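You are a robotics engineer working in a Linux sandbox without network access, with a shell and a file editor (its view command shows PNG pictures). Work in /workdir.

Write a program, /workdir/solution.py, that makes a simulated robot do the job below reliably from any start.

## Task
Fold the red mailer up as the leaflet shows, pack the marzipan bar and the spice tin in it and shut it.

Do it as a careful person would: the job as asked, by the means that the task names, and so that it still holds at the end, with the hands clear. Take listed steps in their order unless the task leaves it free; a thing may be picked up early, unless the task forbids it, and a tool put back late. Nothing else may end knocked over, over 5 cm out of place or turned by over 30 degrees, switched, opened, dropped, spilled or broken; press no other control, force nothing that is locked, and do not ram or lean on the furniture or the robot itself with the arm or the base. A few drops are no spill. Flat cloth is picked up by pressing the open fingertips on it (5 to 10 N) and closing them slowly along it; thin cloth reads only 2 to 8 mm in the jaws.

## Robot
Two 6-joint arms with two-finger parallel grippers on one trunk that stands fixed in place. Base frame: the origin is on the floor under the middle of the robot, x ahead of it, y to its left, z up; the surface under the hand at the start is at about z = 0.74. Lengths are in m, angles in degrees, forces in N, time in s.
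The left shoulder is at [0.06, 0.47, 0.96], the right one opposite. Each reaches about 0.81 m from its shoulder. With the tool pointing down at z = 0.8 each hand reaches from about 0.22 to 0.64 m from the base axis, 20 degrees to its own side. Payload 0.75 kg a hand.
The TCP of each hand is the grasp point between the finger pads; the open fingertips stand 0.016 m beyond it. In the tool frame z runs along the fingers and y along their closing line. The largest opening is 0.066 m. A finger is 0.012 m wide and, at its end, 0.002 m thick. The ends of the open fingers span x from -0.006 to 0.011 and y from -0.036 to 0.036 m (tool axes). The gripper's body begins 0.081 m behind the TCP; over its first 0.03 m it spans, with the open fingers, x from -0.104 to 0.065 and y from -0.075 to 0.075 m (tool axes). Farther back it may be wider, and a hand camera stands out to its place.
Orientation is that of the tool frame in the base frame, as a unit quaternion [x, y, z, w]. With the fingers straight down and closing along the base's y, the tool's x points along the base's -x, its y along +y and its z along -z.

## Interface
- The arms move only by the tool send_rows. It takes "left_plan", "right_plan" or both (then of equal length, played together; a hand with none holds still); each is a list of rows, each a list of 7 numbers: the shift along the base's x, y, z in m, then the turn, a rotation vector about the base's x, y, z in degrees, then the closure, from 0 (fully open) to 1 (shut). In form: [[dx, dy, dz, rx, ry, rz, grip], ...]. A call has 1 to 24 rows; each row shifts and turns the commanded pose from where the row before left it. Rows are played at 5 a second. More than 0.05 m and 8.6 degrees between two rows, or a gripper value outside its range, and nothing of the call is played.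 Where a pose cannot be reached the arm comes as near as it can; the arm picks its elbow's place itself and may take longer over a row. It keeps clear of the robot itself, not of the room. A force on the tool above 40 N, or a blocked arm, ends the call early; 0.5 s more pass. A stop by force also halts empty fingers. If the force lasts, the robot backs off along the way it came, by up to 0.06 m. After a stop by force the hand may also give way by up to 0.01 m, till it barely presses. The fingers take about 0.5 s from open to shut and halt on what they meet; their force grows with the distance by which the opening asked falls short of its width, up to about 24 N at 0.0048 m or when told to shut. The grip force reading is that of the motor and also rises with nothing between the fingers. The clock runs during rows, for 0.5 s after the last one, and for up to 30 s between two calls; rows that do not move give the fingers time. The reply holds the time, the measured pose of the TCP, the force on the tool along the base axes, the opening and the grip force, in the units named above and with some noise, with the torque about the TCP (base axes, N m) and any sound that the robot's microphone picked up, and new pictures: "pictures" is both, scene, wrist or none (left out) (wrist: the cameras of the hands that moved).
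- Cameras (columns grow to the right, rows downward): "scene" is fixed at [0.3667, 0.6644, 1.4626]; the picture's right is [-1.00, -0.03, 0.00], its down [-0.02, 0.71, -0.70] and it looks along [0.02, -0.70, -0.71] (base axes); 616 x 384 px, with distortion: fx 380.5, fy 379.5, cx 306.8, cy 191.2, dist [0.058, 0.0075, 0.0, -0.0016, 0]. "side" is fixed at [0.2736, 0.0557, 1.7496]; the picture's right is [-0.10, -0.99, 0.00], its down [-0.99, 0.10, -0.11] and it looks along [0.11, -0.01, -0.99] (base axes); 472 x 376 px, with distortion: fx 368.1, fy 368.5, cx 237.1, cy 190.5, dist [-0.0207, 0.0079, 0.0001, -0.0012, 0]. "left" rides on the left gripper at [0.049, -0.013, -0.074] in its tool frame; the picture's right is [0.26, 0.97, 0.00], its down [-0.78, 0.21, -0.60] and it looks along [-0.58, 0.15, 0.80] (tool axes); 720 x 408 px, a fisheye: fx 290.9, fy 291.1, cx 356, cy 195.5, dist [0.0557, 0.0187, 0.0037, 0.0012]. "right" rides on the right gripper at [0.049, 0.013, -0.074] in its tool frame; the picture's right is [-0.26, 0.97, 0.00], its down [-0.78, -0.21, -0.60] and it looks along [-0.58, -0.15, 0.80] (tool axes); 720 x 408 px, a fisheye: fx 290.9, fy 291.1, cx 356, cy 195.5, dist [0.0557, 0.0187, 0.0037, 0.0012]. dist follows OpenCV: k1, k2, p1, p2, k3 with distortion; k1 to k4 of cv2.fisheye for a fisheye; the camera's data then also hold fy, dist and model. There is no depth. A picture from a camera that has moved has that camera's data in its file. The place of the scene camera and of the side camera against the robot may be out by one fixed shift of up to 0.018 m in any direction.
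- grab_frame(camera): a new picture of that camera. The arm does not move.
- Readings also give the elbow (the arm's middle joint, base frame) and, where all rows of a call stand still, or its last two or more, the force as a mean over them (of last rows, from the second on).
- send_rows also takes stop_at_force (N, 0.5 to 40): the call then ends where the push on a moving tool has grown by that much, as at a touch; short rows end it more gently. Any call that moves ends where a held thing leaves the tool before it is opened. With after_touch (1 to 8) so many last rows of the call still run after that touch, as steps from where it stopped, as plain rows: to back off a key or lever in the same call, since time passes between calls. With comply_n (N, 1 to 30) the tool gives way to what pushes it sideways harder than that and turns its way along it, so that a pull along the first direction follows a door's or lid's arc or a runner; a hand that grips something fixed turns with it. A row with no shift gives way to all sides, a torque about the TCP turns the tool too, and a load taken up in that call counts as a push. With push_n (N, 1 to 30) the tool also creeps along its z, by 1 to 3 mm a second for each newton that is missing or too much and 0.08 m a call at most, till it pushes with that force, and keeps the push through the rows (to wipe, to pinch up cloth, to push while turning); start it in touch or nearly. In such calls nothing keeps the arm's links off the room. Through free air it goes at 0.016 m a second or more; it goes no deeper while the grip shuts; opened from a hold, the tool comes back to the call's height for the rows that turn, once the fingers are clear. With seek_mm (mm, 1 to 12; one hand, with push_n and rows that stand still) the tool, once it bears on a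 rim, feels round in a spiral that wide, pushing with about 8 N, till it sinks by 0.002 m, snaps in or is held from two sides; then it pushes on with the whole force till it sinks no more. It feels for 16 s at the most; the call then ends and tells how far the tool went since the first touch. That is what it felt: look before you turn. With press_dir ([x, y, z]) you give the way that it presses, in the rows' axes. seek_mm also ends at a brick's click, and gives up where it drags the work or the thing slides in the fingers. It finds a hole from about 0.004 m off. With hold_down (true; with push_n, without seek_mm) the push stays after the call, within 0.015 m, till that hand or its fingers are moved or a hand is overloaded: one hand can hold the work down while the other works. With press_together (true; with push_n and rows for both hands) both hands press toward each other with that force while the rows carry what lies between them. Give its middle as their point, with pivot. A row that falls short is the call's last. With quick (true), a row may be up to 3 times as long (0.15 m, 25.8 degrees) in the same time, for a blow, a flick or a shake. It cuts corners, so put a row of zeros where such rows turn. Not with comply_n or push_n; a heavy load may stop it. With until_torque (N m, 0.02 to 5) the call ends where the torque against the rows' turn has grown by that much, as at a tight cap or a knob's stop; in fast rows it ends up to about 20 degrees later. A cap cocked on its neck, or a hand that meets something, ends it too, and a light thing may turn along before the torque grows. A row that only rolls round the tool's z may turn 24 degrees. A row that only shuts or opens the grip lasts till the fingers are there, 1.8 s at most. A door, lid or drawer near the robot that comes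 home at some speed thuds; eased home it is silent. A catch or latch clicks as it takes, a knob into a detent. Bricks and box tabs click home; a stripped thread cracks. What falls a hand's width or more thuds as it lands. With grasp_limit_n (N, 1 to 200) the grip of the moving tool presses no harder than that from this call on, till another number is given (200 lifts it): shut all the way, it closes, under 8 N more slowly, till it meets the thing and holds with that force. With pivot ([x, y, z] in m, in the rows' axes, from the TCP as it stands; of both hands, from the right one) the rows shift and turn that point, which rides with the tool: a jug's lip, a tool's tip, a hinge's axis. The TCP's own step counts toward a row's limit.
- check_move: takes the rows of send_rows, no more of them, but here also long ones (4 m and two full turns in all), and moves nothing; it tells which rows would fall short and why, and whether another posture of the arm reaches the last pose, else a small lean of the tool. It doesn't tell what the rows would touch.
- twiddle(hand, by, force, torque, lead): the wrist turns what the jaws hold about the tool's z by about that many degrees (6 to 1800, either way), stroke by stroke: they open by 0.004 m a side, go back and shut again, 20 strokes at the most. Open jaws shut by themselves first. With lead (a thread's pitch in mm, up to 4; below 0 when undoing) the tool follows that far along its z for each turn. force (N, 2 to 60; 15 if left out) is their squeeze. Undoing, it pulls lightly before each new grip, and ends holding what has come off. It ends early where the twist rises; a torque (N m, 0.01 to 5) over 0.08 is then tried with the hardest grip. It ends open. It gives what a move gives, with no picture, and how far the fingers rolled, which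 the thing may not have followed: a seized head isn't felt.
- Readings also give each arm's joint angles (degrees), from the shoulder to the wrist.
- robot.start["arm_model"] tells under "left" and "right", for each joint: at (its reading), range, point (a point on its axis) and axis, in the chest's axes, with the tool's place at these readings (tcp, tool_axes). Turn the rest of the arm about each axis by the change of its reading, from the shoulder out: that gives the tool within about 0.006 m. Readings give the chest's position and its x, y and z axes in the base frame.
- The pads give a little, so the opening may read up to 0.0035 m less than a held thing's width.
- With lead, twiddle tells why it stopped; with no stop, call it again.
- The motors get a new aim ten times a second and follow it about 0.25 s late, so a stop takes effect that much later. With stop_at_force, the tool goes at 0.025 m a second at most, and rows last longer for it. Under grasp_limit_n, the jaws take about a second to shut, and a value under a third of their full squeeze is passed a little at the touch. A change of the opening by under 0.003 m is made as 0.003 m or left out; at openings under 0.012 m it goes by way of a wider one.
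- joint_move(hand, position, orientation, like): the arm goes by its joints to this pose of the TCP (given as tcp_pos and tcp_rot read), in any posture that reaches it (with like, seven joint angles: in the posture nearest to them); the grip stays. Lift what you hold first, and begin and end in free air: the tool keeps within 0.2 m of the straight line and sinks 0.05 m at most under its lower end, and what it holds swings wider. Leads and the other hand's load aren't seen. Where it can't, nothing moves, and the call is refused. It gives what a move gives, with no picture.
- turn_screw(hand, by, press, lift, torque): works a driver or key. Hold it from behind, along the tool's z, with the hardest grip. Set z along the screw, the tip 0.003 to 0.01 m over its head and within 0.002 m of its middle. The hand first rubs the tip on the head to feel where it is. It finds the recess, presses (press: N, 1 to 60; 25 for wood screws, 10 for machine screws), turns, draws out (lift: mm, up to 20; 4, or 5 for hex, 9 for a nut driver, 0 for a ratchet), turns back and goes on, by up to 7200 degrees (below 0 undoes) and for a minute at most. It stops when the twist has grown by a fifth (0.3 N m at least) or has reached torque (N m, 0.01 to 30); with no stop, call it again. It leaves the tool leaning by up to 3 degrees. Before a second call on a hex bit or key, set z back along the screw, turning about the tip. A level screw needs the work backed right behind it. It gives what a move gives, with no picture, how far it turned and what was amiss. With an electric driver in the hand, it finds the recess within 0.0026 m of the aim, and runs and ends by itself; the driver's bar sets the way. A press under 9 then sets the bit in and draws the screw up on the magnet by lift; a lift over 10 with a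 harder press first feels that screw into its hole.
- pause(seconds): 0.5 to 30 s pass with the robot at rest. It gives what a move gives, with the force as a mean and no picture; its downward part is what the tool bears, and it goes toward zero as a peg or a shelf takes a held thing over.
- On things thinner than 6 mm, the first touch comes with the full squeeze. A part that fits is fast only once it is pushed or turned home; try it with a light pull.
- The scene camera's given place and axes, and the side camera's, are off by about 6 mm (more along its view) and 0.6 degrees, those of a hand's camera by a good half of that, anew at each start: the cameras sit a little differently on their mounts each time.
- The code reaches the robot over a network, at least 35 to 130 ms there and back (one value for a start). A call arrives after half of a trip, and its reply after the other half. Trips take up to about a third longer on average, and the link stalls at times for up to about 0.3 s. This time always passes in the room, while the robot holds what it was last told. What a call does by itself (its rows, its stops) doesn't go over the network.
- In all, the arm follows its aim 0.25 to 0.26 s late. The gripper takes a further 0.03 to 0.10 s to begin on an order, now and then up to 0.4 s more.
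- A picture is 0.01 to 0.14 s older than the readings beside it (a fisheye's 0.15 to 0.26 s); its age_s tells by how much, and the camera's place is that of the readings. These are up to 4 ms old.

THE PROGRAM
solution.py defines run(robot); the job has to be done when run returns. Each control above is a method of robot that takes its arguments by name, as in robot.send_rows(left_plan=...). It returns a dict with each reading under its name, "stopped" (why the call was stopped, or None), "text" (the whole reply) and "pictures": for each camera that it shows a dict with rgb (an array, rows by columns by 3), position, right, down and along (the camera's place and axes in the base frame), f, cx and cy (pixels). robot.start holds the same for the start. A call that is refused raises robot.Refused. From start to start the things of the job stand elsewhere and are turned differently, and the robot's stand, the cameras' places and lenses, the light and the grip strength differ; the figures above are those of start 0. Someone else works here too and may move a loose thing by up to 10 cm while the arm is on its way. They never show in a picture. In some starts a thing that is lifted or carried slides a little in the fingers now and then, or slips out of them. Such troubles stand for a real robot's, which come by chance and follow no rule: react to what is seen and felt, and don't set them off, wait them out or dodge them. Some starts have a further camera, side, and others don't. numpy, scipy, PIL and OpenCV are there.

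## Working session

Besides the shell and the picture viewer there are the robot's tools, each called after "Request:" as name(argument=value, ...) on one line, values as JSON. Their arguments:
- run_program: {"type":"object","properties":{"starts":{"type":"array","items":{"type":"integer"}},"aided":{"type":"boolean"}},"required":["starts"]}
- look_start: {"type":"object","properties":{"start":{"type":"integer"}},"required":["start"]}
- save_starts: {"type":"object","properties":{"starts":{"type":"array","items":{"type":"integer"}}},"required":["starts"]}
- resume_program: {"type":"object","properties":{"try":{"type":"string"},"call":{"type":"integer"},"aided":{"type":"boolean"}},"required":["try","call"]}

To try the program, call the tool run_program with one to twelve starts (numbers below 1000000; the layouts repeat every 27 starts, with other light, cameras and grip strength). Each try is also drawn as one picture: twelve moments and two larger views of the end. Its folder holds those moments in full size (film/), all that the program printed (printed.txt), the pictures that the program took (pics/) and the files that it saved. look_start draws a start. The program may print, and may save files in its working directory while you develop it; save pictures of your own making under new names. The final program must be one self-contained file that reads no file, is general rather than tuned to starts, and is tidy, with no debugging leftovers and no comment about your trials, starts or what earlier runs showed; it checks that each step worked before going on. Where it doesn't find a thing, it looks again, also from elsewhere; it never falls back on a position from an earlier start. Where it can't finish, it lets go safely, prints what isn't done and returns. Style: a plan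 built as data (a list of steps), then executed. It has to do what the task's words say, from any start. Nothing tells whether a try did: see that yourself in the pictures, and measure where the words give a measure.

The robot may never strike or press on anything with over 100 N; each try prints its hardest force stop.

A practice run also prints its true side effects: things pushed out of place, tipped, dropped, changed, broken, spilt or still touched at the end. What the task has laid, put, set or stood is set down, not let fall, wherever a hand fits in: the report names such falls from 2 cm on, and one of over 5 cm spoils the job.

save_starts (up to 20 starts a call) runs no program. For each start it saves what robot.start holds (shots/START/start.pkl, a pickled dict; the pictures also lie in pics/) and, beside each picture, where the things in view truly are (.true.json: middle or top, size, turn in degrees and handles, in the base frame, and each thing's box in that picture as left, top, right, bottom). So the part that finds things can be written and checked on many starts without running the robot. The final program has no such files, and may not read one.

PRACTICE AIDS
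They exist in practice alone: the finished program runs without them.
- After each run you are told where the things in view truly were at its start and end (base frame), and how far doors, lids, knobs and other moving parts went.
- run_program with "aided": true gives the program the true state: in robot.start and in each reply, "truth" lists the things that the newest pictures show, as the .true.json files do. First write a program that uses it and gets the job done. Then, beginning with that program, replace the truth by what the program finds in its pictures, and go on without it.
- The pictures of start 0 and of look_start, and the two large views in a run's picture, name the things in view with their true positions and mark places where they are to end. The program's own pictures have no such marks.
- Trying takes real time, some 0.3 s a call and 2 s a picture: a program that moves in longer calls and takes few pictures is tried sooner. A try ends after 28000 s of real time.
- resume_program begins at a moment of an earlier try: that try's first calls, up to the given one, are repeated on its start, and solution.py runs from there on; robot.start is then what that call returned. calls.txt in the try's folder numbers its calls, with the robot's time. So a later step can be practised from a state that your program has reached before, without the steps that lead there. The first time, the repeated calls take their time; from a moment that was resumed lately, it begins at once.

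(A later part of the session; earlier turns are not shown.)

Request:
run_program(starts=[13,14,15,16,17,18], aided=true)

```text
start 13: the program ran to its end; ended at 170 s after 89 calls; force stops 0; side effects: none; picture: runs/055_start13/film.png
truly, at the start (base frame, m): red mailer middle [0.301, -0.014, 0.741], turned -105.0 degrees; marzipan bar middle [0.452, 0.33, 0.749], turned -2.0 degrees; red mailer inside top [0.305, -0.015, 0.743], turned -105.0 degrees; spice tin middle [0.315, -0.372, 0.749], turned -132.0 degrees; red mailer right back ear middle [0.355, -0.152, 0.741], turned to 0.0 degrees (shut 90.0, open 0.0); red mailer right lid wing middle [0.443, -0.164, 0.741], turned to 0.0 degrees (shut 90.0, open 0.0); red mailer left outer wall middle [0.334, 0.112, 0.741], turned to -0.0 degrees (shut 90.0, open 0.0); red mailer left wall top middle [0.343, 0.146, 0.741], turned to 0.0 degrees (shut 90.0, open 0.0); red mailer left back ear middle [0.415, 0.081, 0.741], turned to 0.0 degrees (shut 90.0, open 0.0); red mailer left inner wall middle [0.351, 0.179, 0.741], turned to 0.0 degrees (shut 90.0, open 0.0); red mailer back wall middle [0.387, -0.036, 0.741], turned to -0.0 degrees (shut 90.0, open 0.0); red mailer lid middle [0.47, -0.058, 0.741], turned to -0.0 degrees (shut 90.0, open 0.0); red mailer right outer wall middle [0.269, -0.14, 0.741], turned to -0.0 degrees (shut 90.0, open 0.0); red mailer left front ear middle [0.248, 0.124, 0.741], turned to -0.0 degrees (shut 90.0, open 0.0); red mailer right wall top middle [0.26, -0.173, 0.741], turned to 0.0 degrees (shut 90.0, open 0.0); red mailer right inner wall middle [0.251, -0.206, 0.741], turned to 0.0 degrees (shut 90.0, open 0.0)
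truly, at the end (base frame, m): red mailer middle [0.301, -0.014, 0.741], turned -105.0 degrees; marzipan bar middle [0.452, 0.33, 0.749], turned -2.0 degrees; red mailer inside top [0.305, -0.015, 0.743], turned -105.0 degrees; spice tin middle [0.3, -0.378, 0.749], turned -91.0 degrees; red mailer left wall top middle [0.343, 0.146, 0.741], turned to 0.0 degrees (shut 90.0, open 0.0); red mailer right outer wall middle [0.269, -0.14, 0.741], turned to -0.0 degrees (shut 90.0, open 0.0); red mailer left outer wall middle [0.334, 0.112, 0.741], turned to -0.0 degrees (shut 90.0, open 0.0); red mailer right wall top middle [0.26, -0.173, 0.741], turned to 0.0 degrees (shut 90.0, open 0.0); red mailer left inner wall middle [0.351, 0.179, 0.741], turned to 0.0 degrees (shut 90.0, open 0.0); red mailer right inner wall middle [0.251, -0.206, 0.741], turned to 0.0 degrees (shut 90.0, open 0.0); red mailer right back ear middle [0.355, -0.152, 0.741], turned to 0.0 degrees (shut 90.0, open 0.0); red mailer left back ear middle [0.415, 0.081, 0.741], turned to 0.0 degrees (shut 90.0, open 0.0); red mailer left front ear middle [0.248, 0.124, 0.741], turned to -0.0 degrees (shut 90.0, open 0.0); red mailer right front ear middle [0.187, -0.108, 0.741], turned to -0.0 degrees (shut 90.0, open 0.0); red mailer back wall middle [0.387, -0.036, 0.741], turned to -0.0 degrees (shut 90.0, open 0.0); red mailer front wall middle [0.216, 0.008, 0.741], turned to 0.0 degrees (shut 90.0, open 0.0)
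truly, parts that move: red mailer right back ear turns from 90 (shut) to 0 (open) degrees: 0 at the start, 0 to 0 on the way, 0 at the end; red mailer right lid wing turns from 90 (shut) to 0 (open) degrees: 0 at the start, 0 to 0 on the way, 0 at the end; red mailer left outer wall turns from 90 (shut) to 0 (open) degrees: -0 at the start, -0 to -0 on the way, -0 at the end; red mailer left wall top turns from 90 (shut) to 0 (open) degrees: 0 at the start, 0 to 0 on the way, 0 at the end; red mailer left back ear turns from 90 (shut) to 0 (open) degrees: 0 at the start, 0 to 0 on the way, 0 at the end; red mailer left inner wall turns from 90 (shut) to 0 (open) degrees: 0 at the start, 0 to 0 on the way, 0 at the end; red mailer back wall turns from 90 (shut) to 0 (open) degrees: -0 at the start, -0 to -0 on the way, -0 at the end; red mailer lid turns from 90 (shut) to 0 (open) degrees: -0 at the start, -0 to -0 on the way, -0 at the end
set the marzipan bar aside: the marzipan bar is not where it was
set the marzipan bar aside: the marzipan bar is not where it was
set the marzipan bar aside: the marzipan bar is not where it was
set the marzipan bar aside: the marzipan bar is not where it was
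set the marzipan bar aside: the marzipan bar is not where it was
Not done: set the marzipan bar aside, raise the back wall, fold the back wall up, fold the front wall up, fold the right ears in, fold the left ears in, lift the right side, bend the right side at its top, stand both walls upright, roll the right side in and lock it, lift the left side, bend the left side at its top, roll the left side in and lock it, pack the spice tin, pack the marzipan bar, fold the left wing in, fold the right wing in, bend the tuck flap, shut the lid

start 14: the program ran to its end; ended at 160 s after 79 calls; force stops 0; side effects: none; picture: runs/055_start14/film.png
truly, at the start (base frame, m): red mailer middle [0.346, 0.02, 0.741], turned -58.0 degrees; marzipan bar middle [0.318, 0.303, 0.749], turned 18.0 degrees; red mailer inside top [0.349, 0.022, 0.743], turned -58.0 degrees; spice tin middle [0.349, -0.389, 0.749], turned -175.0 degrees; red mailer left outer wall middle [0.276, 0.13, 0.741], turned to -0.0 degrees (shut 90.0, open 0.0); red mailer left front ear middle [0.209, 0.075, 0.741], turned to -0.0 degrees (shut 90.0, open 0.0); red mailer left wall top middle [0.258, 0.16, 0.741], turned to 0.0 degrees (shut 90.0, open 0.0); red mailer left inner wall middle [0.24, 0.189, 0.741], turned to 0.0 degrees (shut 90.0, open 0.0); red mailer right front ear middle [0.337, -0.127, 0.741], turned to -0.0 degrees (shut 90.0, open 0.0); red mailer front wall middle [0.272, -0.027, 0.741], turned to 0.0 degrees (shut 90.0, open 0.0); red mailer left back ear middle [0.355, 0.168, 0.741], turned to 0.0 degrees (shut 90.0, open 0.0); red mailer back wall middle [0.42, 0.067, 0.741], turned to -0.0 degrees (shut 90.0, open 0.0); red mailer right outer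 wall middle [0.415, -0.09, 0.741], turned to -0.0 degrees (shut 90.0, open 0.0); red mailer right wall top middle [0.434, -0.119, 0.741], turned to 0.0 degrees (shut 90.0, open 0.0); red mailer left lid wing middle [0.435, 0.207, 0.741], turned to 0.0 degrees (shut 90.0, open 0.0); red mailer right inner wall middle [0.452, -0.148, 0.741], turned to 0.0 degrees (shut 90.0, open 0.0)
truly, at the end (base frame, m): red mailer middle [0.346, 0.02, 0.741], turned -58.0 degrees; marzipan bar middle [0.318, 0.303, 0.749], turned 18.0 degrees; red mailer inside top [0.349, 0.022, 0.743], turned -58.0 degrees; spice tin middle [0.297, -0.376, 0.749], turned -90.0 degrees; red mailer left wall top middle [0.258, 0.16, 0.741], turned to 0.0 degrees (shut 90.0, open 0.0); red mailer right front ear middle [0.337, -0.127, 0.741], turned to -0.0 degrees (shut 90.0, open 0.0); red mailer left outer wall middle [0.276, 0.13, 0.741], turned to -0.0 degrees (shut 90.0, open 0.0); red mailer left inner wall middle [0.24, 0.189, 0.741], turned to 0.0 degrees (shut 90.0, open 0.0); red mailer right outer wall middle [0.415, -0.09, 0.741], turned to -0.0 degrees (shut 90.0, open 0.0); red mailer right wall top middle [0.434, -0.119, 0.741], turned to 0.0 degrees (shut 90.0, open 0.0); red mailer left back ear middle [0.355, 0.168, 0.741], turned to 0.0 degrees (shut 90.0, open 0.0); red mailer right inner wall middle [0.452, -0.148, 0.741], turned to 0.0 degrees (shut 90.0, open 0.0); red mailer left front ear middle [0.209, 0.075, 0.741], turned to -0.0 degrees (shut 90.0, open 0.0); red mailer front wall middle [0.272, -0.027, 0.741], turned to 0.0 degrees (shut 90.0, open 0.0); red mailer right back ear middle [0.483, -0.035, 0.741], turned to 0.0 degrees (shut 90.0, open 0.0); red mailer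 left lid wing middle [0.435, 0.207, 0.741], turned to 0.0 degrees (shut 90.0, open 0.0)
truly, parts that move: red mailer left outer wall turns from 90 (shut) to 0 (open) degrees: -0 at the start, -0 to -0 on the way, -0 at the end; red mailer left front ear turns from 90 (shut) to 0 (open) degrees: -0 at the start, -0 to -0 on the way, -0 at the end; red mailer left wall top turns from 90 (shut) to 0 (open) degrees: 0 at the start, 0 to 0 on the way, 0 at the end; red mailer left inner wall turns from 90 (shut) to 0 (open) degrees: 0 at the start, 0 to 0 on the way, 0 at the end; red mailer right front ear turns from 90 (shut) to 0 (open) degrees: -0 at the start, -0 to -0 on the way, -0 at the end; red mailer front wall turns from 90 (shut) to 0 (open) degrees: 0 at the start, 0 to 0 on the way, 0 at the end; red mailer left back ear turns from 90 (shut) to 0 (open) degrees: 0 at the start, 0 to 0 on the way, 0 at the end; red mailer back wall turns from 90 (shut) to 0 (open) degrees: -0 at the start, -0 to -0 on the way, -0 at the end
set the marzipan bar aside: the marzipan bar is not where it was
set the marzipan bar aside: the marzipan bar is not where it was
set the marzipan bar aside: the marzipan bar is not where it was
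set the marzipan bar aside: the marzipan bar is not where it was
set the marzipan bar aside: the marzipan bar is not where it was
Not done: set the marzipan bar aside, raise the back wall, fold the back wall up, fold the front wall up, fold the right ears in, fold the left ears in, lift the right side, bend the right side at its top, stand both walls upright, roll the right side in and lock it, lift the left side, bend the left side at its top, roll the left side in and lock it, pack the spice tin, pack the marzipan bar, fold the left wing in, fold the right wing in, bend the tuck flap, shut the lid

start 15: the program ran to its end; ended at 735 s after 414 calls; force stops 0; side effects: none; picture: runs/055_start15/film.png
truly, at the start (base frame, m): red mailer middle [0.325, -0.026, 0.741], turned -73.0 degrees; marzipan bar middle [0.407, 0.351, 0.749], turned -23.0 degrees; red mailer inside top [0.329, -0.025, 0.743], turned -73.0 degrees; spice tin middle [0.48, -0.256, 0.749], turned -130.0 degrees; red mailer left wall top middle [0.278, 0.132, 0.741], turned to 0.0 degrees (shut 90.0, open 0.0); red mailer left inner wall middle [0.268, 0.164, 0.741], turned to 0.0 degrees (shut 90.0, open 0.0); red mailer left outer wall middle [0.288, 0.098, 0.741], turned to -0.0 degrees (shut 90.0, open 0.0); red mailer left back ear middle [0.374, 0.113, 0.741], turned to 0.0 degrees (shut 90.0, open 0.0); red mailer right outer wall middle [0.362, -0.151, 0.741], turned to -0.0 degrees (shut 90.0, open 0.0); red mailer right front ear middle [0.276, -0.166, 0.741], turned to -0.0 degrees (shut 90.0, open 0.0); red mailer left front ear middle [0.208, 0.064, 0.741], turned to -0.0 degrees (shut 90.0, open 0.0); red mailer right wall top middle [0.372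, -0.184, 0.741], turned to 0.0 degrees (shut 90.0, open 0.0); red mailer left lid wing middle [0.461, 0.129, 0.741], turned to 0.0 degrees (shut 90.0, open 0.0); red mailer right inner wall middle [0.382, -0.217, 0.741], turned to 0.0 degrees (shut 90.0, open 0.0); red mailer front wall middle [0.241, -0.051, 0.741], turned to 0.0 degrees (shut 90.0, open 0.0); red mailer right back ear middle [0.442, -0.117, 0.741], turned to 0.0 degrees (shut 90.0, open 0.0)
truly, at the end (base frame, m): red mailer middle [0.404, 0.0, 0.741], turned -90.0 degrees; marzipan bar middle [0.294, 0.377, 0.749], turned -89.0 degrees; red mailer inside top [0.408, 0.0, 0.743], turned -90.0 degrees; spice tin middle [0.292, -0.377, 0.749], turned -90.0 degrees; red mailer right inner wall middle [0.403, -0.166, 0.797], turned to 4.3 degrees (shut 90.0, open 0.0); red mailer right front ear middle [0.367, -0.1, 0.775], turned to 79.0 degrees (shut 90.0, open 0.0); red mailer left front ear middle [0.368, 0.091, 0.775], turned to 98.9 degrees (shut 90.0, open 0.0); red mailer right wall top middle [0.403, -0.16, 0.763], turned to 58.8 degrees (shut 90.0, open 0.0); red mailer left lid wing middle [0.496, 0.109, 0.855], turned to 12.1 degrees (shut 90.0, open 0.0); red mailer right lid wing middle [0.499, -0.111, 0.853], turned to 0.2 degrees (shut 90.0, open 0.0); red mailer right outer wall middle [0.403, -0.129, 0.751], turned to 16.7 degrees (shut 90.0, open 0.0); red mailer right back ear middle [0.446, -0.092, 0.778], turned to 96.7 degrees (shut 90.0, open 0.0); red mailer left back ear middle [0.447, 0.092, 0.778], turned to 96.3 degrees (shut 90.0, open 0.0); red mailer left wall top middle [0.405, 0.165, 0.742], turned to 0.4 degrees (shut 90.0, open 0.0); red mailer left outer wall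 middle [0.404, 0.13, 0.742], turned to 0.2 degrees (shut 90.0, open 0.0); red mailer left inner wall middle [0.405, 0.199, 0.742], turned to -0.1 degrees (shut 90.0, open 0.0)
truly, parts that move: red mailer left wall top turns from 90 (shut) to 0 (open) degrees: 0 at the start, 0 to 0.7 on the way, 0.4 at the end; red mailer left inner wall turns from 90 (shut) to 0 (open) degrees: 0 at the start, -0.1 to 0 on the way, -0.1 at the end; red mailer left outer wall turns from 90 (shut) to 0 (open) degrees: -0 at the start, -0.1 to 0.5 on the way, 0.2 at the end; red mailer left back ear turns from 90 (shut) to 0 (open) degrees: 0 at the start, -29.3 to 163.7 on the way, 96.3 at the end; red mailer right outer wall turns from 90 (shut) to 0 (open) degrees: -0 at the start, -0.1 to 40.8 on the way, 16.7 at the end; red mailer right front ear turns from 90 (shut) to 0 (open) degrees: -0 at the start, -11.1 to 164.9 on the way, 79 at the end; red mailer left front ear turns from 90 (shut) to 0 (open) degrees: -0 at the start, -14.8 to 172 on the way, 98.9 at the end; red mailer right wall top turns from 90 (shut) to 0 (open) degrees: 0 at the start, 0 to 104 on the way, 58.8 at the end
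set the spice tin aside: a move was cut short (stopped in row 21 (right hand): the held thing left the tool; the commanded pose is now the measured one)
bend the right side at its top: the right top stands at 15 degrees
bend the right side at its top: the mailer is not where it was
bend the right side at its top: the mailer is not where it was
bend the right side at its top: the mailer is not where it was
bend the right side at its top: the mailer is not where it was
Not done: bend the right side at its top, stand both walls upright, roll the right side in and lock it, lift the left side, bend the left side at its top, roll the left side in and lock it, pack the spice tin, pack the marzipan bar, fold the left wing in, fold the right wing in, bend the tuck flap, shut the lid

start 16: the program ran to its end; ended at 1414 s after 797 calls; force stops 3, the hardest at 40 N; side effects: none; picture: runs/055_start16/film.png
truly, at the start (base frame, m): red mailer middle [0.3, -0.029, 0.741], turned -92.0 degrees; marzipan bar middle [0.499, 0.222, 0.749], turned -10.0 degrees; red mailer inside top [0.304, -0.029, 0.743], turned -92.0 degrees; spice tin middle [0.425, -0.377, 0.749], turned -168.0 degrees; red mailer right back ear middle [0.382, -0.152, 0.741], turned to 0.0 degrees (shut 90.0, open 0.0); red mailer right lid wing middle [0.47, -0.145, 0.741], turned to 0.0 degrees (shut 90.0, open 0.0); red mailer right inner wall middle [0.292, -0.228, 0.741], turned to 0.0 degrees (shut 90.0, open 0.0); red mailer right wall top middle [0.293, -0.193, 0.741], turned to 0.0 degrees (shut 90.0, open 0.0); red mailer right outer wall middle [0.295, -0.159, 0.741], turned to -0.0 degrees (shut 90.0, open 0.0); red mailer left outer wall middle [0.304, 0.101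, 0.741], turned to -0.0 degrees (shut 90.0, open 0.0); red mailer left wall top middle [0.306, 0.136, 0.741], turned to 0.0 degrees (shut 90.0, open 0.0); red mailer left front ear middle [0.217, 0.094, 0.741], turned to -0.0 degrees (shut 90.0, open 0.0); red mailer lid middle [0.474, -0.035, 0.741], turned to -0.0 degrees (shut 90.0, open 0.0); red mailer back wall middle [0.388, -0.032, 0.741], turned to -0.0 degrees (shut 90.0, open 0.0); red mailer left inner wall middle [0.307, 0.17, 0.741], turned to 0.0 degrees (shut 90.0, open 0.0); red mailer left back ear middle [0.391, 0.088, 0.741], turned to 0.0 degrees (shut 90.0, open 0.0)
truly, at the end (base frame, m): red mailer middle [0.411, -0.006, 0.741], turned -91.0 degrees; marzipan bar middle [0.412, 0.003, 0.77], turned -92.0 degrees; red mailer inside top [0.415, -0.006, 0.743], turned -91.0 degrees; spice tin middle [0.416, -0.007, 0.752], turned -1.0 degrees; red mailer left lid wing middle [0.41, 0.076, 0.818], turned to 101.2 degrees (shut 90.0, open 0.0); red mailer right lid wing middle [0.407, -0.091, 0.818], turned to 94.3 degrees (shut 90.0, open 0.0); red mailer left wall top middle [0.413, 0.089, 0.804], turned to 93.9 degrees (shut 90.0, open 0.0); red mailer right wall top middle [0.41, -0.101, 0.804], turned to 93.2 degrees (shut 90.0, open 0.0); red mailer tuck flap middle [0.351, -0.005, 0.861], turned to 51.5 degrees (shut 90.0, open 0.0); red mailer lid middle [0.422, -0.006, 0.837], turned to 53.1 degrees (shut 90.0, open 0.0); red mailer left outer wall middle [0.413, 0.092, 0.773], turned to 89.6 degrees (shut 90.0, open 0.0); red mailer right outer wall middle [0.41, -0.105, 0.773], turned to 89.6 degrees (shut 90.0, open 0.0); red mailer left inner wall middle [0.412, 0.085, 0.773],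 turned to 85.4 degrees (shut 90.0, open 0.0); red mailer left back ear middle [0.443, 0.089, 0.771], turned to 89.8 degrees (shut 90.0, open 0.0); red mailer right front ear middle [0.379, -0.101, 0.771], turned to 89.7 degrees (shut 90.0, open 0.0); red mailer right inner wall middle [0.41, -0.097, 0.773], turned to 86.1 degrees (shut 90.0, open 0.0)
truly, parts that move: red mailer right back ear turns from 90 (shut) to 0 (open) degrees: 0 at the start, -12.9 to 165.3 on the way, 89.5 at the end; red mailer right lid wing turns from 90 (shut) to 0 (open) degrees: 0 at the start, 0 to 160.2 on the way, 94.3 at the end; red mailer right inner wall turns from 90 (shut) to 0 (open) degrees: 0 at the start, -0.1 to 112.1 on the way, 86.1 at the end; red mailer right wall top turns from 90 (shut) to 0 (open) degrees: 0 at the start, 0 to 107.7 on the way, 93.2 at the end; red mailer right outer wall turns from 90 (shut) to 0 (open) degrees: -0 at the start, -0.1 to 90.6 on the way, 89.6 at the end; red mailer left outer wall turns from 90 (shut) to 0 (open) degrees: -0 at the start, -0.1 to 90.4 on the way, 89.6 at the end; red mailer left wall top turns from 90 (shut) to 0 (open) degrees: 0 at the start, 0 to 112.4 on the way, 93.9 at the end; red mailer left front ear turns from 90 (shut) to 0 (open) degrees: -0 at the start, -46.9 to 149 on the way, 89.5 at the end
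shut the lid: a move was cut short (stopped in row 3 (right hand): the force on the tool passed its limit at 40 N (the readings are from after the stop); the commanded pose is now the measured one)
shut the lid: the lid stands at 50 degrees; the tuck stands at 53 degrees
shut the lid: a move was cut short (stopped in row 3 (right hand): the force on the tool passed its limit at 40 N (the readings are from after the stop); the commanded pose is now the measured one)
shut the lid: a move was cut short (stopped in row 3 (right hand): the force on the tool passed its limit at 40 N (the readings are from after the stop); the commanded pose is now the measured one)
shut the lid: the lid stands at 53 degrees; the tuck stands at 52 degrees
Not done: shut the lid

start 17: the program ran to its end; ended at 603 s after 330 calls; force stops 0; side effects: none; picture: runs/055_start17/film.png
truly, at the start (base frame, m): red mailer middle [0.338, 0.022, 0.741], turned -118.0 degrees; marzipan bar middle [0.302, 0.323, 0.749], turned -22.0 degrees; red mailer inside top [0.342, 0.02, 0.743], turned -118.0 degrees; spice tin middle [0.471, -0.23, 0.749], turned -178.0 degrees; red mailer right back ear middle [0.358, -0.124, 0.741], turned to 0.0 degrees (shut 90.0, open 0.0); red mailer right lid wing middle [0.44, -0.158, 0.741], turned to 0.0 degrees (shut 90.0, open 0.0); red mailer right wall top middle [0.26, -0.123, 0.741], turned to 0.0 degrees (shut 90.0, open 0.0); red mailer right outer wall middle [0.277, -0.092, 0.741], turned to -0.0 degrees (shut 90.0, open 0.0); red mailer right inner wall middle [0.244, -0.153, 0.741], turned to 0.0 degrees (shut 90.0, open 0.0); red mailer back wall middle [0.416, -0.019, 0.741], turned to -0.0 degrees (shut 90.0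, open 0.0); red mailer lid middle [0.492, -0.06, 0.741], turned to -0.0 degrees (shut 90.0, open 0.0); red mailer left front ear middle [0.319, 0.169, 0.741], turned to -0.0 degrees (shut 90.0, open 0.0); red mailer left inner wall middle [0.432, 0.198, 0.741], turned to 0.0 degrees (shut 90.0, open 0.0); red mailer left wall top middle [0.416, 0.167, 0.741], turned to 0.0 degrees (shut 90.0, open 0.0); red mailer tuck flap middle [0.565, -0.099, 0.741], turned to -0.0 degrees (shut 90.0, open 0.0); red mailer left outer wall middle [0.4, 0.137, 0.741], turned to -0.0 degrees (shut 90.0, open 0.0)
truly, at the end (base frame, m): red mailer middle [0.528, 0.028, 0.742], turned -96.0 degrees; marzipan bar middle [0.302, 0.376, 0.749], turned -91.0 degrees; red mailer inside top [0.532, 0.028, 0.743], turned -96.0 degrees; spice tin middle [0.302, -0.375, 0.749], turned -90.0 degrees; red mailer right lid wing middle [0.61, -0.091, 0.854], turned to 0.4 degrees (shut 90.0, open 0.0); red mailer right inner wall middle [0.508, -0.17, 0.742], turned to -0.1 degrees (shut 90.0, open 0.0); red mailer right wall top middle [0.511, -0.136, 0.742], turned to 0.8 degrees (shut 90.0, open 0.0); red mailer left front ear middle [0.454, 0.157, 0.742], turned to 0.1 degrees (shut 90.0, open 0.0); red mailer right outer wall middle [0.515, -0.101, 0.742], turned to 0.0 degrees (shut 90.0, open 0.0); red mailer right back ear middle [0.589, -0.097, 0.768], turned to -16.8 degrees (shut 90.0, open 0.0); red mailer right front ear middle [0.43, -0.082, 0.742], turned to 0.2 degrees (shut 90.0, open 0.0); red mailer front wall middle [0.441, 0.037, 0.742], turned to 0.1 degrees (shut 90.0, open 0.0); red mailer left outer wall middle [0.542, 0.158, 0.742], turned to 0.0 degrees (shut 90.0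, open 0.0); red mailer left wall top middle [0.545, 0.192, 0.742], turned to 0.6 degrees (shut 90.0, open 0.0); red mailer lid middle [0.622, 0.019, 0.853], turned to -0.2 degrees (shut 90.0, open 0.0); red mailer left lid wing middle [0.627, 0.128, 0.856], turned to 16.2 degrees (shut 90.0, open 0.0)
truly, parts that move: red mailer right back ear turns from 90 (shut) to 0 (open) degrees: 0 at the start, -21.7 to 0.3 on the way, -16.8 at the end; red mailer right lid wing turns from 90 (shut) to 0 (open) degrees: 0 at the start, 0 to 0.6 on the way, 0.4 at the end; red mailer right wall top turns from 90 (shut) to 0 (open) degrees: 0 at the start, 0 to 1.3 on the way, 0.8 at the end; red mailer right outer wall turns from 90 (shut) to 0 (open) degrees: -0 at the start, -0.1 to 0.1 on the way, 0 at the end; red mailer right inner wall turns from 90 (shut) to 0 (open) degrees: 0 at the start, -0.1 to 0 on the way, -0.1 at the end; red mailer back wall turns from 90 (shut) to 0 (open) degrees: -0 at the start, -0.1 to 151.5 on the way, 71.5 at the end; red mailer lid turns from 90 (shut) to 0 (open) degrees: -0 at the start, -10.2 to 4.3 on the way, -0.2 at the end; red mailer left front ear turns from 90 (shut) to 0 (open) degrees: -0 at the start, -0 to 0.1 on the way, 0.1 at the end
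fold the back wall up: the back stands at 37 degrees
fold the back wall up: the back stands at 33 degrees
fold the front wall up: the front stands at 2 degrees
fold the front wall up: the mailer is not where it was
fold the front wall up: the mailer is not where it was
fold the front wall up: the mailer is not where it was
fold the front wall up: the mailer is not where it was
Not done: fold the front wall up, fold the right ears in, fold the left ears in, lift the right side, bend the right side at its top, stand both walls upright, roll the right side in and lock it, lift the left side, bend the left side at its top, roll the left side in and lock it, pack the spice tin, pack the marzipan bar, fold the left wing in, fold the right wing in, bend the tuck flap, shut the lid

start 18: the program ran to its end; ended at 940 s after 500 calls; force stops 0; side effects: none; picture: runs/055_start18/film.png
truly, at the start (base frame, m): red mailer middle [0.303, 0.017, 0.741], turned -110.0 degrees; marzipan bar middle [0.46, 0.365, 0.749], turned 30.0 degrees; red mailer inside top [0.307, 0.015, 0.743], turned -110.0 degrees; spice tin middle [0.329, -0.312, 0.749], turned -165.0 degrees; red mailer left inner wall middle [0.372, 0.204, 0.741], turned to 0.0 degrees (shut 90.0, open 0.0); red mailer left wall top middle [0.36, 0.171, 0.741], turned to 0.0 degrees (shut 90.0, open 0.0); red mailer left outer wall middle [0.348, 0.139, 0.741], turned to -0.0 degrees (shut 90.0, open 0.0); red mailer left back ear middle [0.426, 0.099, 0.741], turned to 0.0 degrees (shut 90.0, open 0.0); red mailer right back ear middle [0.344, -0.126, 0.741], turned to 0.0 degrees (shut 90.0, open 0.0); red mailer right lid wing middle [0.43, -0.147, 0.741], turned to 0.0 degrees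 (shut 90.0, open 0.0); red mailer left front ear middle [0.263, 0.159, 0.741], turned to -0.0 degrees (shut 90.0, open 0.0); red mailer right wall top middle [0.247, -0.138, 0.741], turned to 0.0 degrees (shut 90.0, open 0.0); red mailer right outer wall middle [0.259, -0.106, 0.741], turned to -0.0 degrees (shut 90.0, open 0.0); red mailer right inner wall middle [0.235, -0.171, 0.741], turned to 0.0 degrees (shut 90.0, open 0.0); red mailer left lid wing middle [0.505, 0.06, 0.741], turned to 0.0 degrees (shut 90.0, open 0.0); red mailer lid middle [0.467, -0.043, 0.741], turned to -0.0 degrees (shut 90.0, open 0.0)
truly, at the end (base frame, m): red mailer middle [0.416, -0.006, 0.741], turned -90.0 degrees; marzipan bar middle [0.295, 0.378, 0.749], turned 90.0 degrees; red mailer inside top [0.42, -0.006, 0.743], turned -90.0 degrees; spice tin middle [0.302, -0.378, 0.749], turned -93.0 degrees; red mailer left lid wing middle [0.472, 0.104, 0.86], turned to 10.0 degrees (shut 90.0, open 0.0); red mailer right inner wall middle [0.415, -0.173, 0.796], turned to 1.4 degrees (shut 90.0, open 0.0); red mailer right lid wing middle [0.475, -0.117, 0.86], turned to 0.4 degrees (shut 90.0, open 0.0); red mailer right front ear middle [0.381, -0.105, 0.774], turned to 80.8 degrees (shut 90.0, open 0.0); red mailer left front ear middle [0.382, 0.086, 0.774], turned to 96.0 degrees (shut 90.0, open 0.0); red mailer right wall top middle [0.415, -0.166, 0.763], turned to 60.4 degrees (shut 90.0, open 0.0); red mailer left back ear middle [0.449, 0.085, 0.772], turned to 99.0 degrees (shut 90.0, open 0.0); red mailer right outer wall middle [0.415, -0.135, 0.75], turned to 16.2 degrees (shut 90.0, open 0.0); red mailer right back ear middle [0.448, -0.099, 0.772], turned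 to 95.2 degrees (shut 90.0, open 0.0); red mailer left wall top middle [0.417, 0.159, 0.742], turned to 0.6 degrees (shut 90.0, open 0.0); red mailer left outer wall middle [0.417, 0.124, 0.742], turned to 0.0 degrees (shut 90.0, open 0.0); red mailer left inner wall middle [0.417, 0.193, 0.742], turned to -0.1 degrees (shut 90.0, open 0.0)
truly, parts that move: red mailer left inner wall turns from 90 (shut) to 0 (open) degrees: 0 at the start, -0.1 to 0 on the way, -0.1 at the end; red mailer left wall top turns from 90 (shut) to 0 (open) degrees: 0 at the start, 0 to 0.7 on the way, 0.6 at the end; red mailer left outer wall turns from 90 (shut) to 0 (open) degrees: -0 at the start, -0.1 to 0.4 on the way, 0 at the end; red mailer left back ear turns from 90 (shut) to 0 (open) degrees: 0 at the start, -29 to 165.5 on the way, 99 at the end; red mailer right back ear turns from 90 (shut) to 0 (open) degrees: 0 at the start, -13.6 to 162.1 on the way, 95.2 at the end; red mailer right lid wing turns from 90 (shut) to 0 (open) degrees: 0 at the start, 0 to 0.4 on the way, 0.4 at the end; red mailer left front ear turns from 90 (shut) to 0 (open) degrees: -0 at the start, -16.5 to 172 on the way, 96 at the end; red mailer right wall top turns from 90 (shut) to 0 (open) degrees: 0 at the start, 0 to 107 on the way, 60.4 at the end
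set the marzipan bar aside: the marzipan bar is not where it was
set the marzipan bar aside: the marzipan bar is not where it was
fold the left ears in: the left back ear stands at 19 degrees
fold the left ears in: the left back ear stands at 12 degrees
roll the right side in and lock it: the mailer is not where it was
roll the right side in and lock it: the mailer is not where it was
roll the right side in and lock it: the mailer is not where it was
roll the right side in and lock it: the mailer is not where it was
roll the right side in and lock it: the mailer is not where it was
Not done: roll the right side in and lock it, lift the left side, bend the left side at its top, roll the left side in and lock it, pack the spice tin, pack the marzipan bar, fold the left wing in, fold the right wing in, bend the tuck flap, shut the lid
```

```bash
cd /workdir; for s in 16 15; do echo == $s; cut -c1-230 runs/055_start$s/log.txt; done
```

```text
== 16
    renew 1 left [0.0 0.0 0.0 0.0 0.0 0.0] -> [0.0 0.3 0.0 -0.0 0.1 0.0]
    renew 2 right [0.0 -0.0 0.0 -0.1 -0.1 0.0] -> [-0.0 0.2 0.1 -0.0 -0.2 0.0]
STEP 0 find the blank call 2 t 1.6
  cal [(163, 1), (176, 1), (231, 3), (190, 0), (169, 1), (143, 1), (106, 1), (125, 1)] place [305.1 -21.8 -1.0] err [5.1 7.2 1.0] t0 
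STEP 1 set the spice tin aside call 14 t 18.4
    item 17 spice [441.5 -367.0 15.8] err [16.5 10.0 3.8] 
    item 19 spice [437.3 -368.5 12.1] err [12.3 8.5 0.1] 
    item 24 spice [438.0 -368.5 12.8] err [13.0 8.5 0.8] 
    held 31 w 52.5 [4.5 0.0 5.0] [0.0 0.0 0.0] err [11.8 8.5 -2.1] 1
    item 36 spice [299.3 -377.0 89.2] err [12.3 7.0 0.2] 
STEP 2 set the marzipan bar aside call 36 t 57.2
    item 38 marzi [502.5 231.0 -9.8] err [3.5 9.0 0.2] 
    item 40 marzi [497.0 232.2 -8.2] err [-2.0 10.2 1.8] 
    item 45 marzi [497.0 232.0 -9.0] err [-2.0 10.0 1.0] 
    held 51 w 44.8 [4.5 0.0 3.5] [0.0 -1.5 0.0] err [-2.7 6.5 -0.6] 1
    item 56 marzi [301.5 377.0 90.8] err [-2.5 8.0 1.8] 
STEP 3 raise the back wall call 56 t 91.1
  survey 70 place [344.9 -6.5 8.0] err [4.9 8.5 1.0] t0 
  survey 112 place [348.5 -2.1 8.2] err [5.5 8.9 1.2] t0 B=51/? lid=-0/? Lw=14/12
STEP 4 fold the back wall up call 112 t 178.8
    approach 115 123 53
  survey 130 place [476.9 -0.8 16.8] err [4.9 11.2 0.8] t0 
    approach 134 75 17
  survey 170 place [479.4 2.2 16.8] err [5.4 11.2 0.8] t0 B=86/? lid=1/? Lbe=0/-13 Rbe=-12/-13
STEP 5 fold the front wall up call 170 t 280.1
    approach 174 117 18
  survey 200 place [492.5 6.1 17.3] err [4.5 10.1 1.3] t0 F=82/? B=72/? Lfe=-25/-25 Lbe=0/-10 Rfe=-0/-0
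STEP 6 fold the right ears in call 200 t 351.1
  survey 216 place [431.5 -0.3 3.8] err [5.5 9.7 0.8] t0 Lbe=0/-10
    approach 219 133 21
  survey 249 place [432.1 -2.1 3.8] err [5.1 8.9 0.8] t0 F=76/? B=68/? Lbe=0/-10 Rfe=105/101 Rbe=88/97
STEP 7 fold the left ears in call 249 t 437.8
  survey 260 place [422.6 1.3 1.7] err [5.6 10.3 1.7] t0 Lbe=0/-10 Rbe=88/97
   TEXT 278 left hand out of reach, approached as far as the arm can: row 6 (row 6: the arm would meet the robot's body; short by 0.012 m and 0.0 degrees)
    renew 292 left [1.1 -2.7 1.3 2.2 -0.0 -2.1] -> [0.2 -1.3 1.0 0.1 0.1 0.1]
  survey 294 place [423.5 2.7 1.7] err [5.5 9.7 1.7] t0 F=66/? B=68/? Lfe=93/88 Lbe=88/98 Rbe=88/97
STEP 8 lift the right side call 294 t 519.2
  survey 316 place [427.8 8.3 2.2] err [6.8 10.3 1.2] t0 F=69/? B=67/? Lbe=88/98 Rfe=101/100 Rbe=84/97 Ro=14/16 Rt=24/23 Ri=4/4
STEP 9 bend the right side at its top call 316 t 564.5
  survey 329 place [416.2 -0.1 0.7] err [6.2 8.9 1.7] t0 Lbe=88/98 Rfe=101/81 Rbe=84/97
    approach 332 92 12
  survey 353 place [412.6 -0.6 -0.4] err [5.6 10.4 1.6] t0 F=73/? B=67/? Lbe=88/98 Rfe=82/81 Rbe=84/97 Ro=8/12 Rt=59/61 Ri=12/4
STEP 10 stand both walls upright call 353 t 635.4
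  survey 369 place [414.2 -3.1 -0.4] err [6.2 9.9 1.6] t0 F=83/? B=85/? Lbe=88/98 Rbe=84/97 Ri=11/4
STEP 11 roll the right side in and lock it call 369 t 680.8
   TEXT 399 heard: click, click
  survey 406 place [416.4 -1.6 -0.6] err [6.4 10.4 1.4] t0 F=87/? B=85/? Lbe=88/97 Rfe=88/90 Rbe=88/90 Ro=89/90 Rt=82/81 Ri=98/99
STEP 12 lift the left side call 406 t 733.2
  survey 428 place [419.1 -1.9 -1.4] err [5.1 10.1 1.6] t0 F=87/? B=85/? Lfe=92/87 Lbe=100/97 Lo=19/15 Lt=14/25 Li=9/1
STEP 13 bend the left side at its top call 428 t 780.1
  survey 451 place [419.3 1.9 -2.2] err [6.3 9.9 0.8] t0 F=87/? B=85/? Lfe=74/70 Lbe=100/98 Lo=8/11 Lt=59/64 Li=12/1
STEP 14 roll the left side in and lock it call 451 t 822.0
   TEXT 480 heard: click, click
  survey 487 place [422.7 0.6 -2.1] err [8.7 10.6 0.9] t0 F=88/? B=86/? Lfe=88/90 Lbe=88/90 Lo=90/90 Lt=82/81 Li=98/98
STEP 15 pack the spice tin call 487 t 875.9
    item 491 spice [301.5 -379.5 88.5] err [14.5 4.5 -0.5] 
    item 493 spice [300.8 -377.2 89.3] err [13.8 6.8 0.3] 
    item 498 spice [300.7 -376.5 91.2] err [13.7 7.5 2.1] 
    held 507 w 52.5 [3.0 0.0 5.0] [0.0 0.0 0.0] err [6.3 11.1 -4.2] 1
    item 513 spice [425.0 0.8 -4.1] err [7.0 11.8 -0.1] 
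  survey 517 place [421.1 1.7 -2.2] err [6.1 9.7 0.8] t0 B=86/?
STEP 16 pack the marzipan bar call 517 t 933.8
    item 521 marzi [296.0 376.0 97.5] err [-8.0 7.0 8.5] 
    item 523 marzi [300.8 375.8 91.4] err [-3.2 6.8 2.4] 
    item 528 marzi [301.5 374.8 91.1] err [-2.5 5.8 2.1] 
    held 537 w 44.8 [3.0 0.0 5.0] [0.0 0.0 0.0] err [6.8 4.8 -4.8] 14
    item 543 marzi [426.0 5.3 88.5] err [6.0 9.3 1.5] 
  survey 547 place [422.9 1.1 -2.0] err [6.9 10.1 1.0] t0 B=85/?
STEP 17 fold the left wing in call 547 t 988.6
  survey 558 place [405.5 1.1 -1.2] err [6.5 10.1 0.8] t0 
  survey 586 place [403.5 1.3 -2.8] err [5.5 8.3 1.2] t0 lid=-2/-1 Lt=82/95 Li=98/85 Lw=105/102
STEP 18 fold the right wing in call 586 t 1058.0
  survey 614 place [404.1 1.8 -1.8] err [6.1 9.8 1.2] t0 lid=-3/-1 Lt=82/95 Li=98/85 Rt=82/95 Ri=98/85 Rw=95/95
STEP 19 bend the tuck flap call 614 t 1110.8
  survey 637 place [404.0 0.8 -2.0] err [6.0 8.8 1.0] t0 lid=1/2 tuck=44/46 Lt=82/94 Li=98/86 Rt=82/95 Ri=98/85
STEP 20 shut the lid call 637 t 1156.8
   TEXT 663 stopped in row 3 (right hand): the force on the tool passed its limit at 40 N (the readings are from after the stop); the commanded pose is now the measured one
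  survey 672 place [408.2 -10.9 8.5] err [6.2 10.1 1.5] t0 lid=29/30 tuck=60/60 Lt=82/94 Rt=82/94 Ri=98/86
  AMISS ['a move was cut short (stopped in row 3 (right hand): the force on the tool passed its limit at 40 N (the readings are from after the stop); the commanded pose is now the measured one)']
STEP 20 shut the lid call 672 t 1213.7
    approach 675 84 11
  survey 683 place [402.8 3.7 -5.6] err [6.8 9.7 1.4] t0 Lt=82/94 Li=98/86 Rt=82/94 Ri=98/86
  survey 714 place [407.9 2.4 0.8] err [5.9 9.4 0.8] t0 lid=50/50 tuck=53/52 Lt=82/94 Li=98/86 Rt=82/94 Ri=98/86
  AMISS ['the lid stands at 50 degrees', 'the tuck stands at 53 degrees']
STEP 20 shut the lid call 714 t 1281.5
   TEXT 731 stopped in row 3 (right hand): the force on the tool passed its limit at 40 N (the readings are from after the stop); the commanded pose is now the measured one
  survey 740 place [409.7 1.8 -1.3] err [6.7 9.8 1.7] t0 lid=54/54 tuck=54/54 Lt=82/94 Li=98/85 Rt=82/93 Ri=98/86
  AMISS ['a move was cut short (stopped in row 3 (right hand): the force on the tool passed its limit at 40 N (the readings are from after the stop); the commanded pose is now the measured one)']
STEP 20 shut the lid call 740 t 1323.7
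   TEXT 759 stopped in row 3 (right hand): the force on the tool passed its limit at 40 N (the readings are from after the stop); the commanded pose is now the measured one
  survey 768 place [410.3 1.2 -3.8] err [6.3 9.2 1.2] t0 lid=54/54 tuck=55/55 Lt=82/94 Li=98/86 Rt=82/93 Ri=98/86
  AMISS ['a move was cut short (stopped in row 3 (right hand): the force on the tool passed its limit at 40 N (the readings are from after the stop); the commanded pose is now the measured one)']
STEP 20 shut the lid call 768 t 1366.8
  survey 797 place [418.2 2.4 0.4] err [7.2 8.4 1.4] t0 lid=53/53 tuck=52/52 Lt=82/94 Li=98/85 Rt=82/93 Ri=98/86
  AMISS ['the lid stands at 53 degrees', 'the tuck stands at 52 degrees']
END 797 1414.1 (411,-6,741 y-1 t0) Lbe=89.8 Li=85.4 Lo=89.6 Lt=93.9 Lw=101.2 Rfe=89.7 Ri=86.1 Ro=89.6 Rt=93.2 Rw=94.3 lid=53.1 tuck=51.5
== 15
    renew 1 left [0.0 0.0 0.0 0.0 0.0 0.0] -> [-0.0 0.3 0.1 0.1 -0.1 -0.0]
    renew 2 right [-0.0 -0.0 0.1 -0.0 -0.0 -0.0] -> [0.0 0.3 0.0 -0.1 -0.1 0.0]
STEP 0 find the blank call 2 t 1.6
  cal [(197, 1), (182, 0), (203, 0), (196, 1), (161, 4), (148, 3), (126, 3), (130, 3)] place [331.6 -27.4 16.6] err [6.6 -1.4 -0.4] t0 
STEP 1 set the spice tin aside call 14 t 18.9
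    item 16 spice [491.0 -251.0 48.8] err [11.0 5.0 -1.2] 
    item 18 spice [485.8 -256.2 49.5] err [5.8 -0.2 -0.5] 
    item 21 spice [486.5 -255.0 49.1] err [6.5 1.0 -0.9] 
   TEXT 24 stopped in row 21 (right hand): the held thing left the tool; the commanded pose is now the measured one
  survey 30 place [331.5 -27.6 16.7] err [6.5 -1.6 -0.3] t0 
  AMISS ['a move was cut short (stopped in row 21 (right hand): the held thing left the tool; the commanded pose is now the measured one)']
STEP 1 set the spice tin aside call 30 t 58.0
    item 33 spice [367.7 -332.0 74.2] err [6.7 -2.0 -0.8] 
    item 35 spice [368.5 -330.7 75.3] err [7.5 -0.7 0.4] 
    item 40 spice [367.8 -330.7 74.2] err [6.8 -0.7 -0.8] 
    held 46 w 52.4 [4.5 0.0 5.0] [0.0 0.0 0.0] err [6.6 1.0 -1.1] 1
    item 51 spice [298.5 -377.7 88.8] err [6.5 -0.7 -1.1] 
STEP 2 set the marzipan bar aside call 51 t 89.3
    renew 54 left [-0.0 1.5 -3.5 -0.7 2.8 0.0] -> [-0.1 0.1 -1.0 -0.2 0.2 0.1]
    item 55 marzi [413.7 350.3 -22.5] err [6.7 -0.7 0.5] 
    item 57 marzi [386.5 360.0 -21.8] err [-20.5 9.0 1.2] 
    item 60 marzi [414.2 348.3 -24.7] err [7.2 -2.7 -1.7] 
    item 63 marzi [389.2 359.0 -22.5] err [-17.8 8.0 0.5] 
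    item 66 marzi [413.5 349.0 -22.9] err [6.5 -2.0 0.1] 
    item 69 marzi [410.5 349.5 -23.2] err [3.5 -1.5 -0.2] 
    item 74 marzi [412.0 349.0 -24.0] err [5.0 -2.0 -1.0] 
    held 80 w 45.0 [4.5 0.0 3.5] [0.0 -1.5 0.0] err [6.7 -2.0 -1.0] 1
    item 85 marzi [300.5 376.2 91.8] err [6.5 -0.8 0.9] 
STEP 3 raise the back wall call 85 t 136.7
    renew 87 right [0.3 0.7 -1.0 -3.6 0.0 3.7] -> [0.2 1.1 -1.0 -1.1 0.2 1.1]
  survey 98 place [349.3 -3.7 8.2] err [6.3 -0.7 0.2] t0 
  survey 142 place [354.1 2.5 8.3] err [6.1 -0.5 0.3] t0 B=52/? lid=0/? Lw=14/12
STEP 4 fold the back wall up call 142 t 228.2
    approach 145 125 56
  survey 160 place [476.2 -0.9 16.7] err [6.2 -0.9 -0.3] t0 
    approach 164 77 14
  survey 200 place [479.4 1.4 16.4] err [6.4 -1.6 0.4] t0 B=87/? lid=0/? Lbe=0/-14 Rbe=0/-14
STEP 5 fold the front wall up call 200 t 332.2
    approach 204 120 19
  survey 231 place [488.4 5.2 16.6] err [7.4 -0.8 -0.4] t0 F=83/? B=72/? Lfe=-0/-0 Lbe=0/-10 Rfe=-0/-0 Rbe=0/-11
STEP 6 fold the right ears in call 231 t 405.9
  survey 247 place [435.2 -0.2 5.7] err [7.2 -0.2 -0.3] t0 Lbe=0/-10 Rbe=0/-11
  survey 259 place [422.7 -2.4 2.0] err [6.7 -0.4 -0.0] t0 Lbe=0/-10 Rbe=0/-11
    approach 262 132 11
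  survey 292 place [424.6 -4.1 2.0] err [7.6 -1.1 -0.0] t0 F=71/? B=70/? Lbe=0/-10 Rfe=101/97 Rbe=100/97
STEP 7 fold the left ears in call 292 t 510.4
  survey 325 place [426.5 -2.0 2.0] err [7.5 -1.0 0.0] t0 F=68/? B=68/? Lfe=106/102 Lbe=100/96
STEP 8 lift the right side call 325 t 576.5
  survey 336 place [414.5 -0.6 0.7] err [7.5 -0.6 -0.3] t0 
  survey 359 place [417.2 3.0 1.3] err [7.2 -0.0 0.3] t0 F=72/? B=67/? Rfe=99/97 Rbe=88/97 Ro=13/16 Rt=24/24 Ri=10/4
STEP 9 bend the right side at its top call 359 t 639.4
    fit True 253 24 [413.0 -0.8 -0.1]
  survey 382 place [413.0 -0.8 -0.1] err [9.0 -0.8 -0.1] t0 F=80/? B=69/? Rfe=81/79 Rbe=88/97 Ro=41/17 Rt=15/59 Ri=10/4
  AMISS ['the right top stands at 15 degrees']
STEP 9 bend the right side at its top call 382 t 681.3
    approach 385 63 75
    fit True 251 23 [412.0 -1.3 -0.1]
  survey 390 place [412.0 -1.3 -0.1] err [8.0 -1.3 -0.1] t0 F=80/? B=69/? Rfe=81/79 Rbe=88/97 Ro=41/17 Rt=16/59 Ri=11/4
  AMISS ['the mailer is not where it was']
STEP 9 bend the right side at its top call 390 t 695.2
    approach 393 62 73
    fit True 255 21 [411.6 -0.6 -0.0]
  survey 398 place [411.6 -0.6 -0.0] err [7.6 -0.6 -0.0] t0 F=81/? B=69/? Rfe=81/79 Rbe=88/97 Ro=40/17 Rt=16/59 Ri=11/4
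  AMISS ['the mailer is not where it was']
STEP 9 bend the right side at its top call 398 t 708.4
    approach 401 64 75
  survey 406 place [412.3 -1.3 -0.0] err [8.3 -1.3 -0.0] t0 F=81/? B=69/? Rfe=81/79 Rbe=88/97 Ro=41/17 Rt=16/59 Ri=11/4
  AMISS ['the mailer is not where it was']
STEP 9 bend the right side at its top call 406 t 721.7
    approach 409 64 72
    fit True 246 22 [411.8 -1.3 -0.1]
  survey 414 place [411.8 -1.3 -0.1] err [7.8 -1.3 -0.1] t0 F=81/? B=69/? Rfe=81/79 Rbe=88/97 Ro=40/17 Rt=16/59 Ri=11/4
  AMISS ['the mailer is not where it was']
END 414 734.6 (404,0,741 y0 t0) Lbe=96.3 Lfe=98.9 Lw=12.1 Rbe=96.7 Rfe=79.0 Ri=4.3 Ro=16.7 Rt=58.8
```

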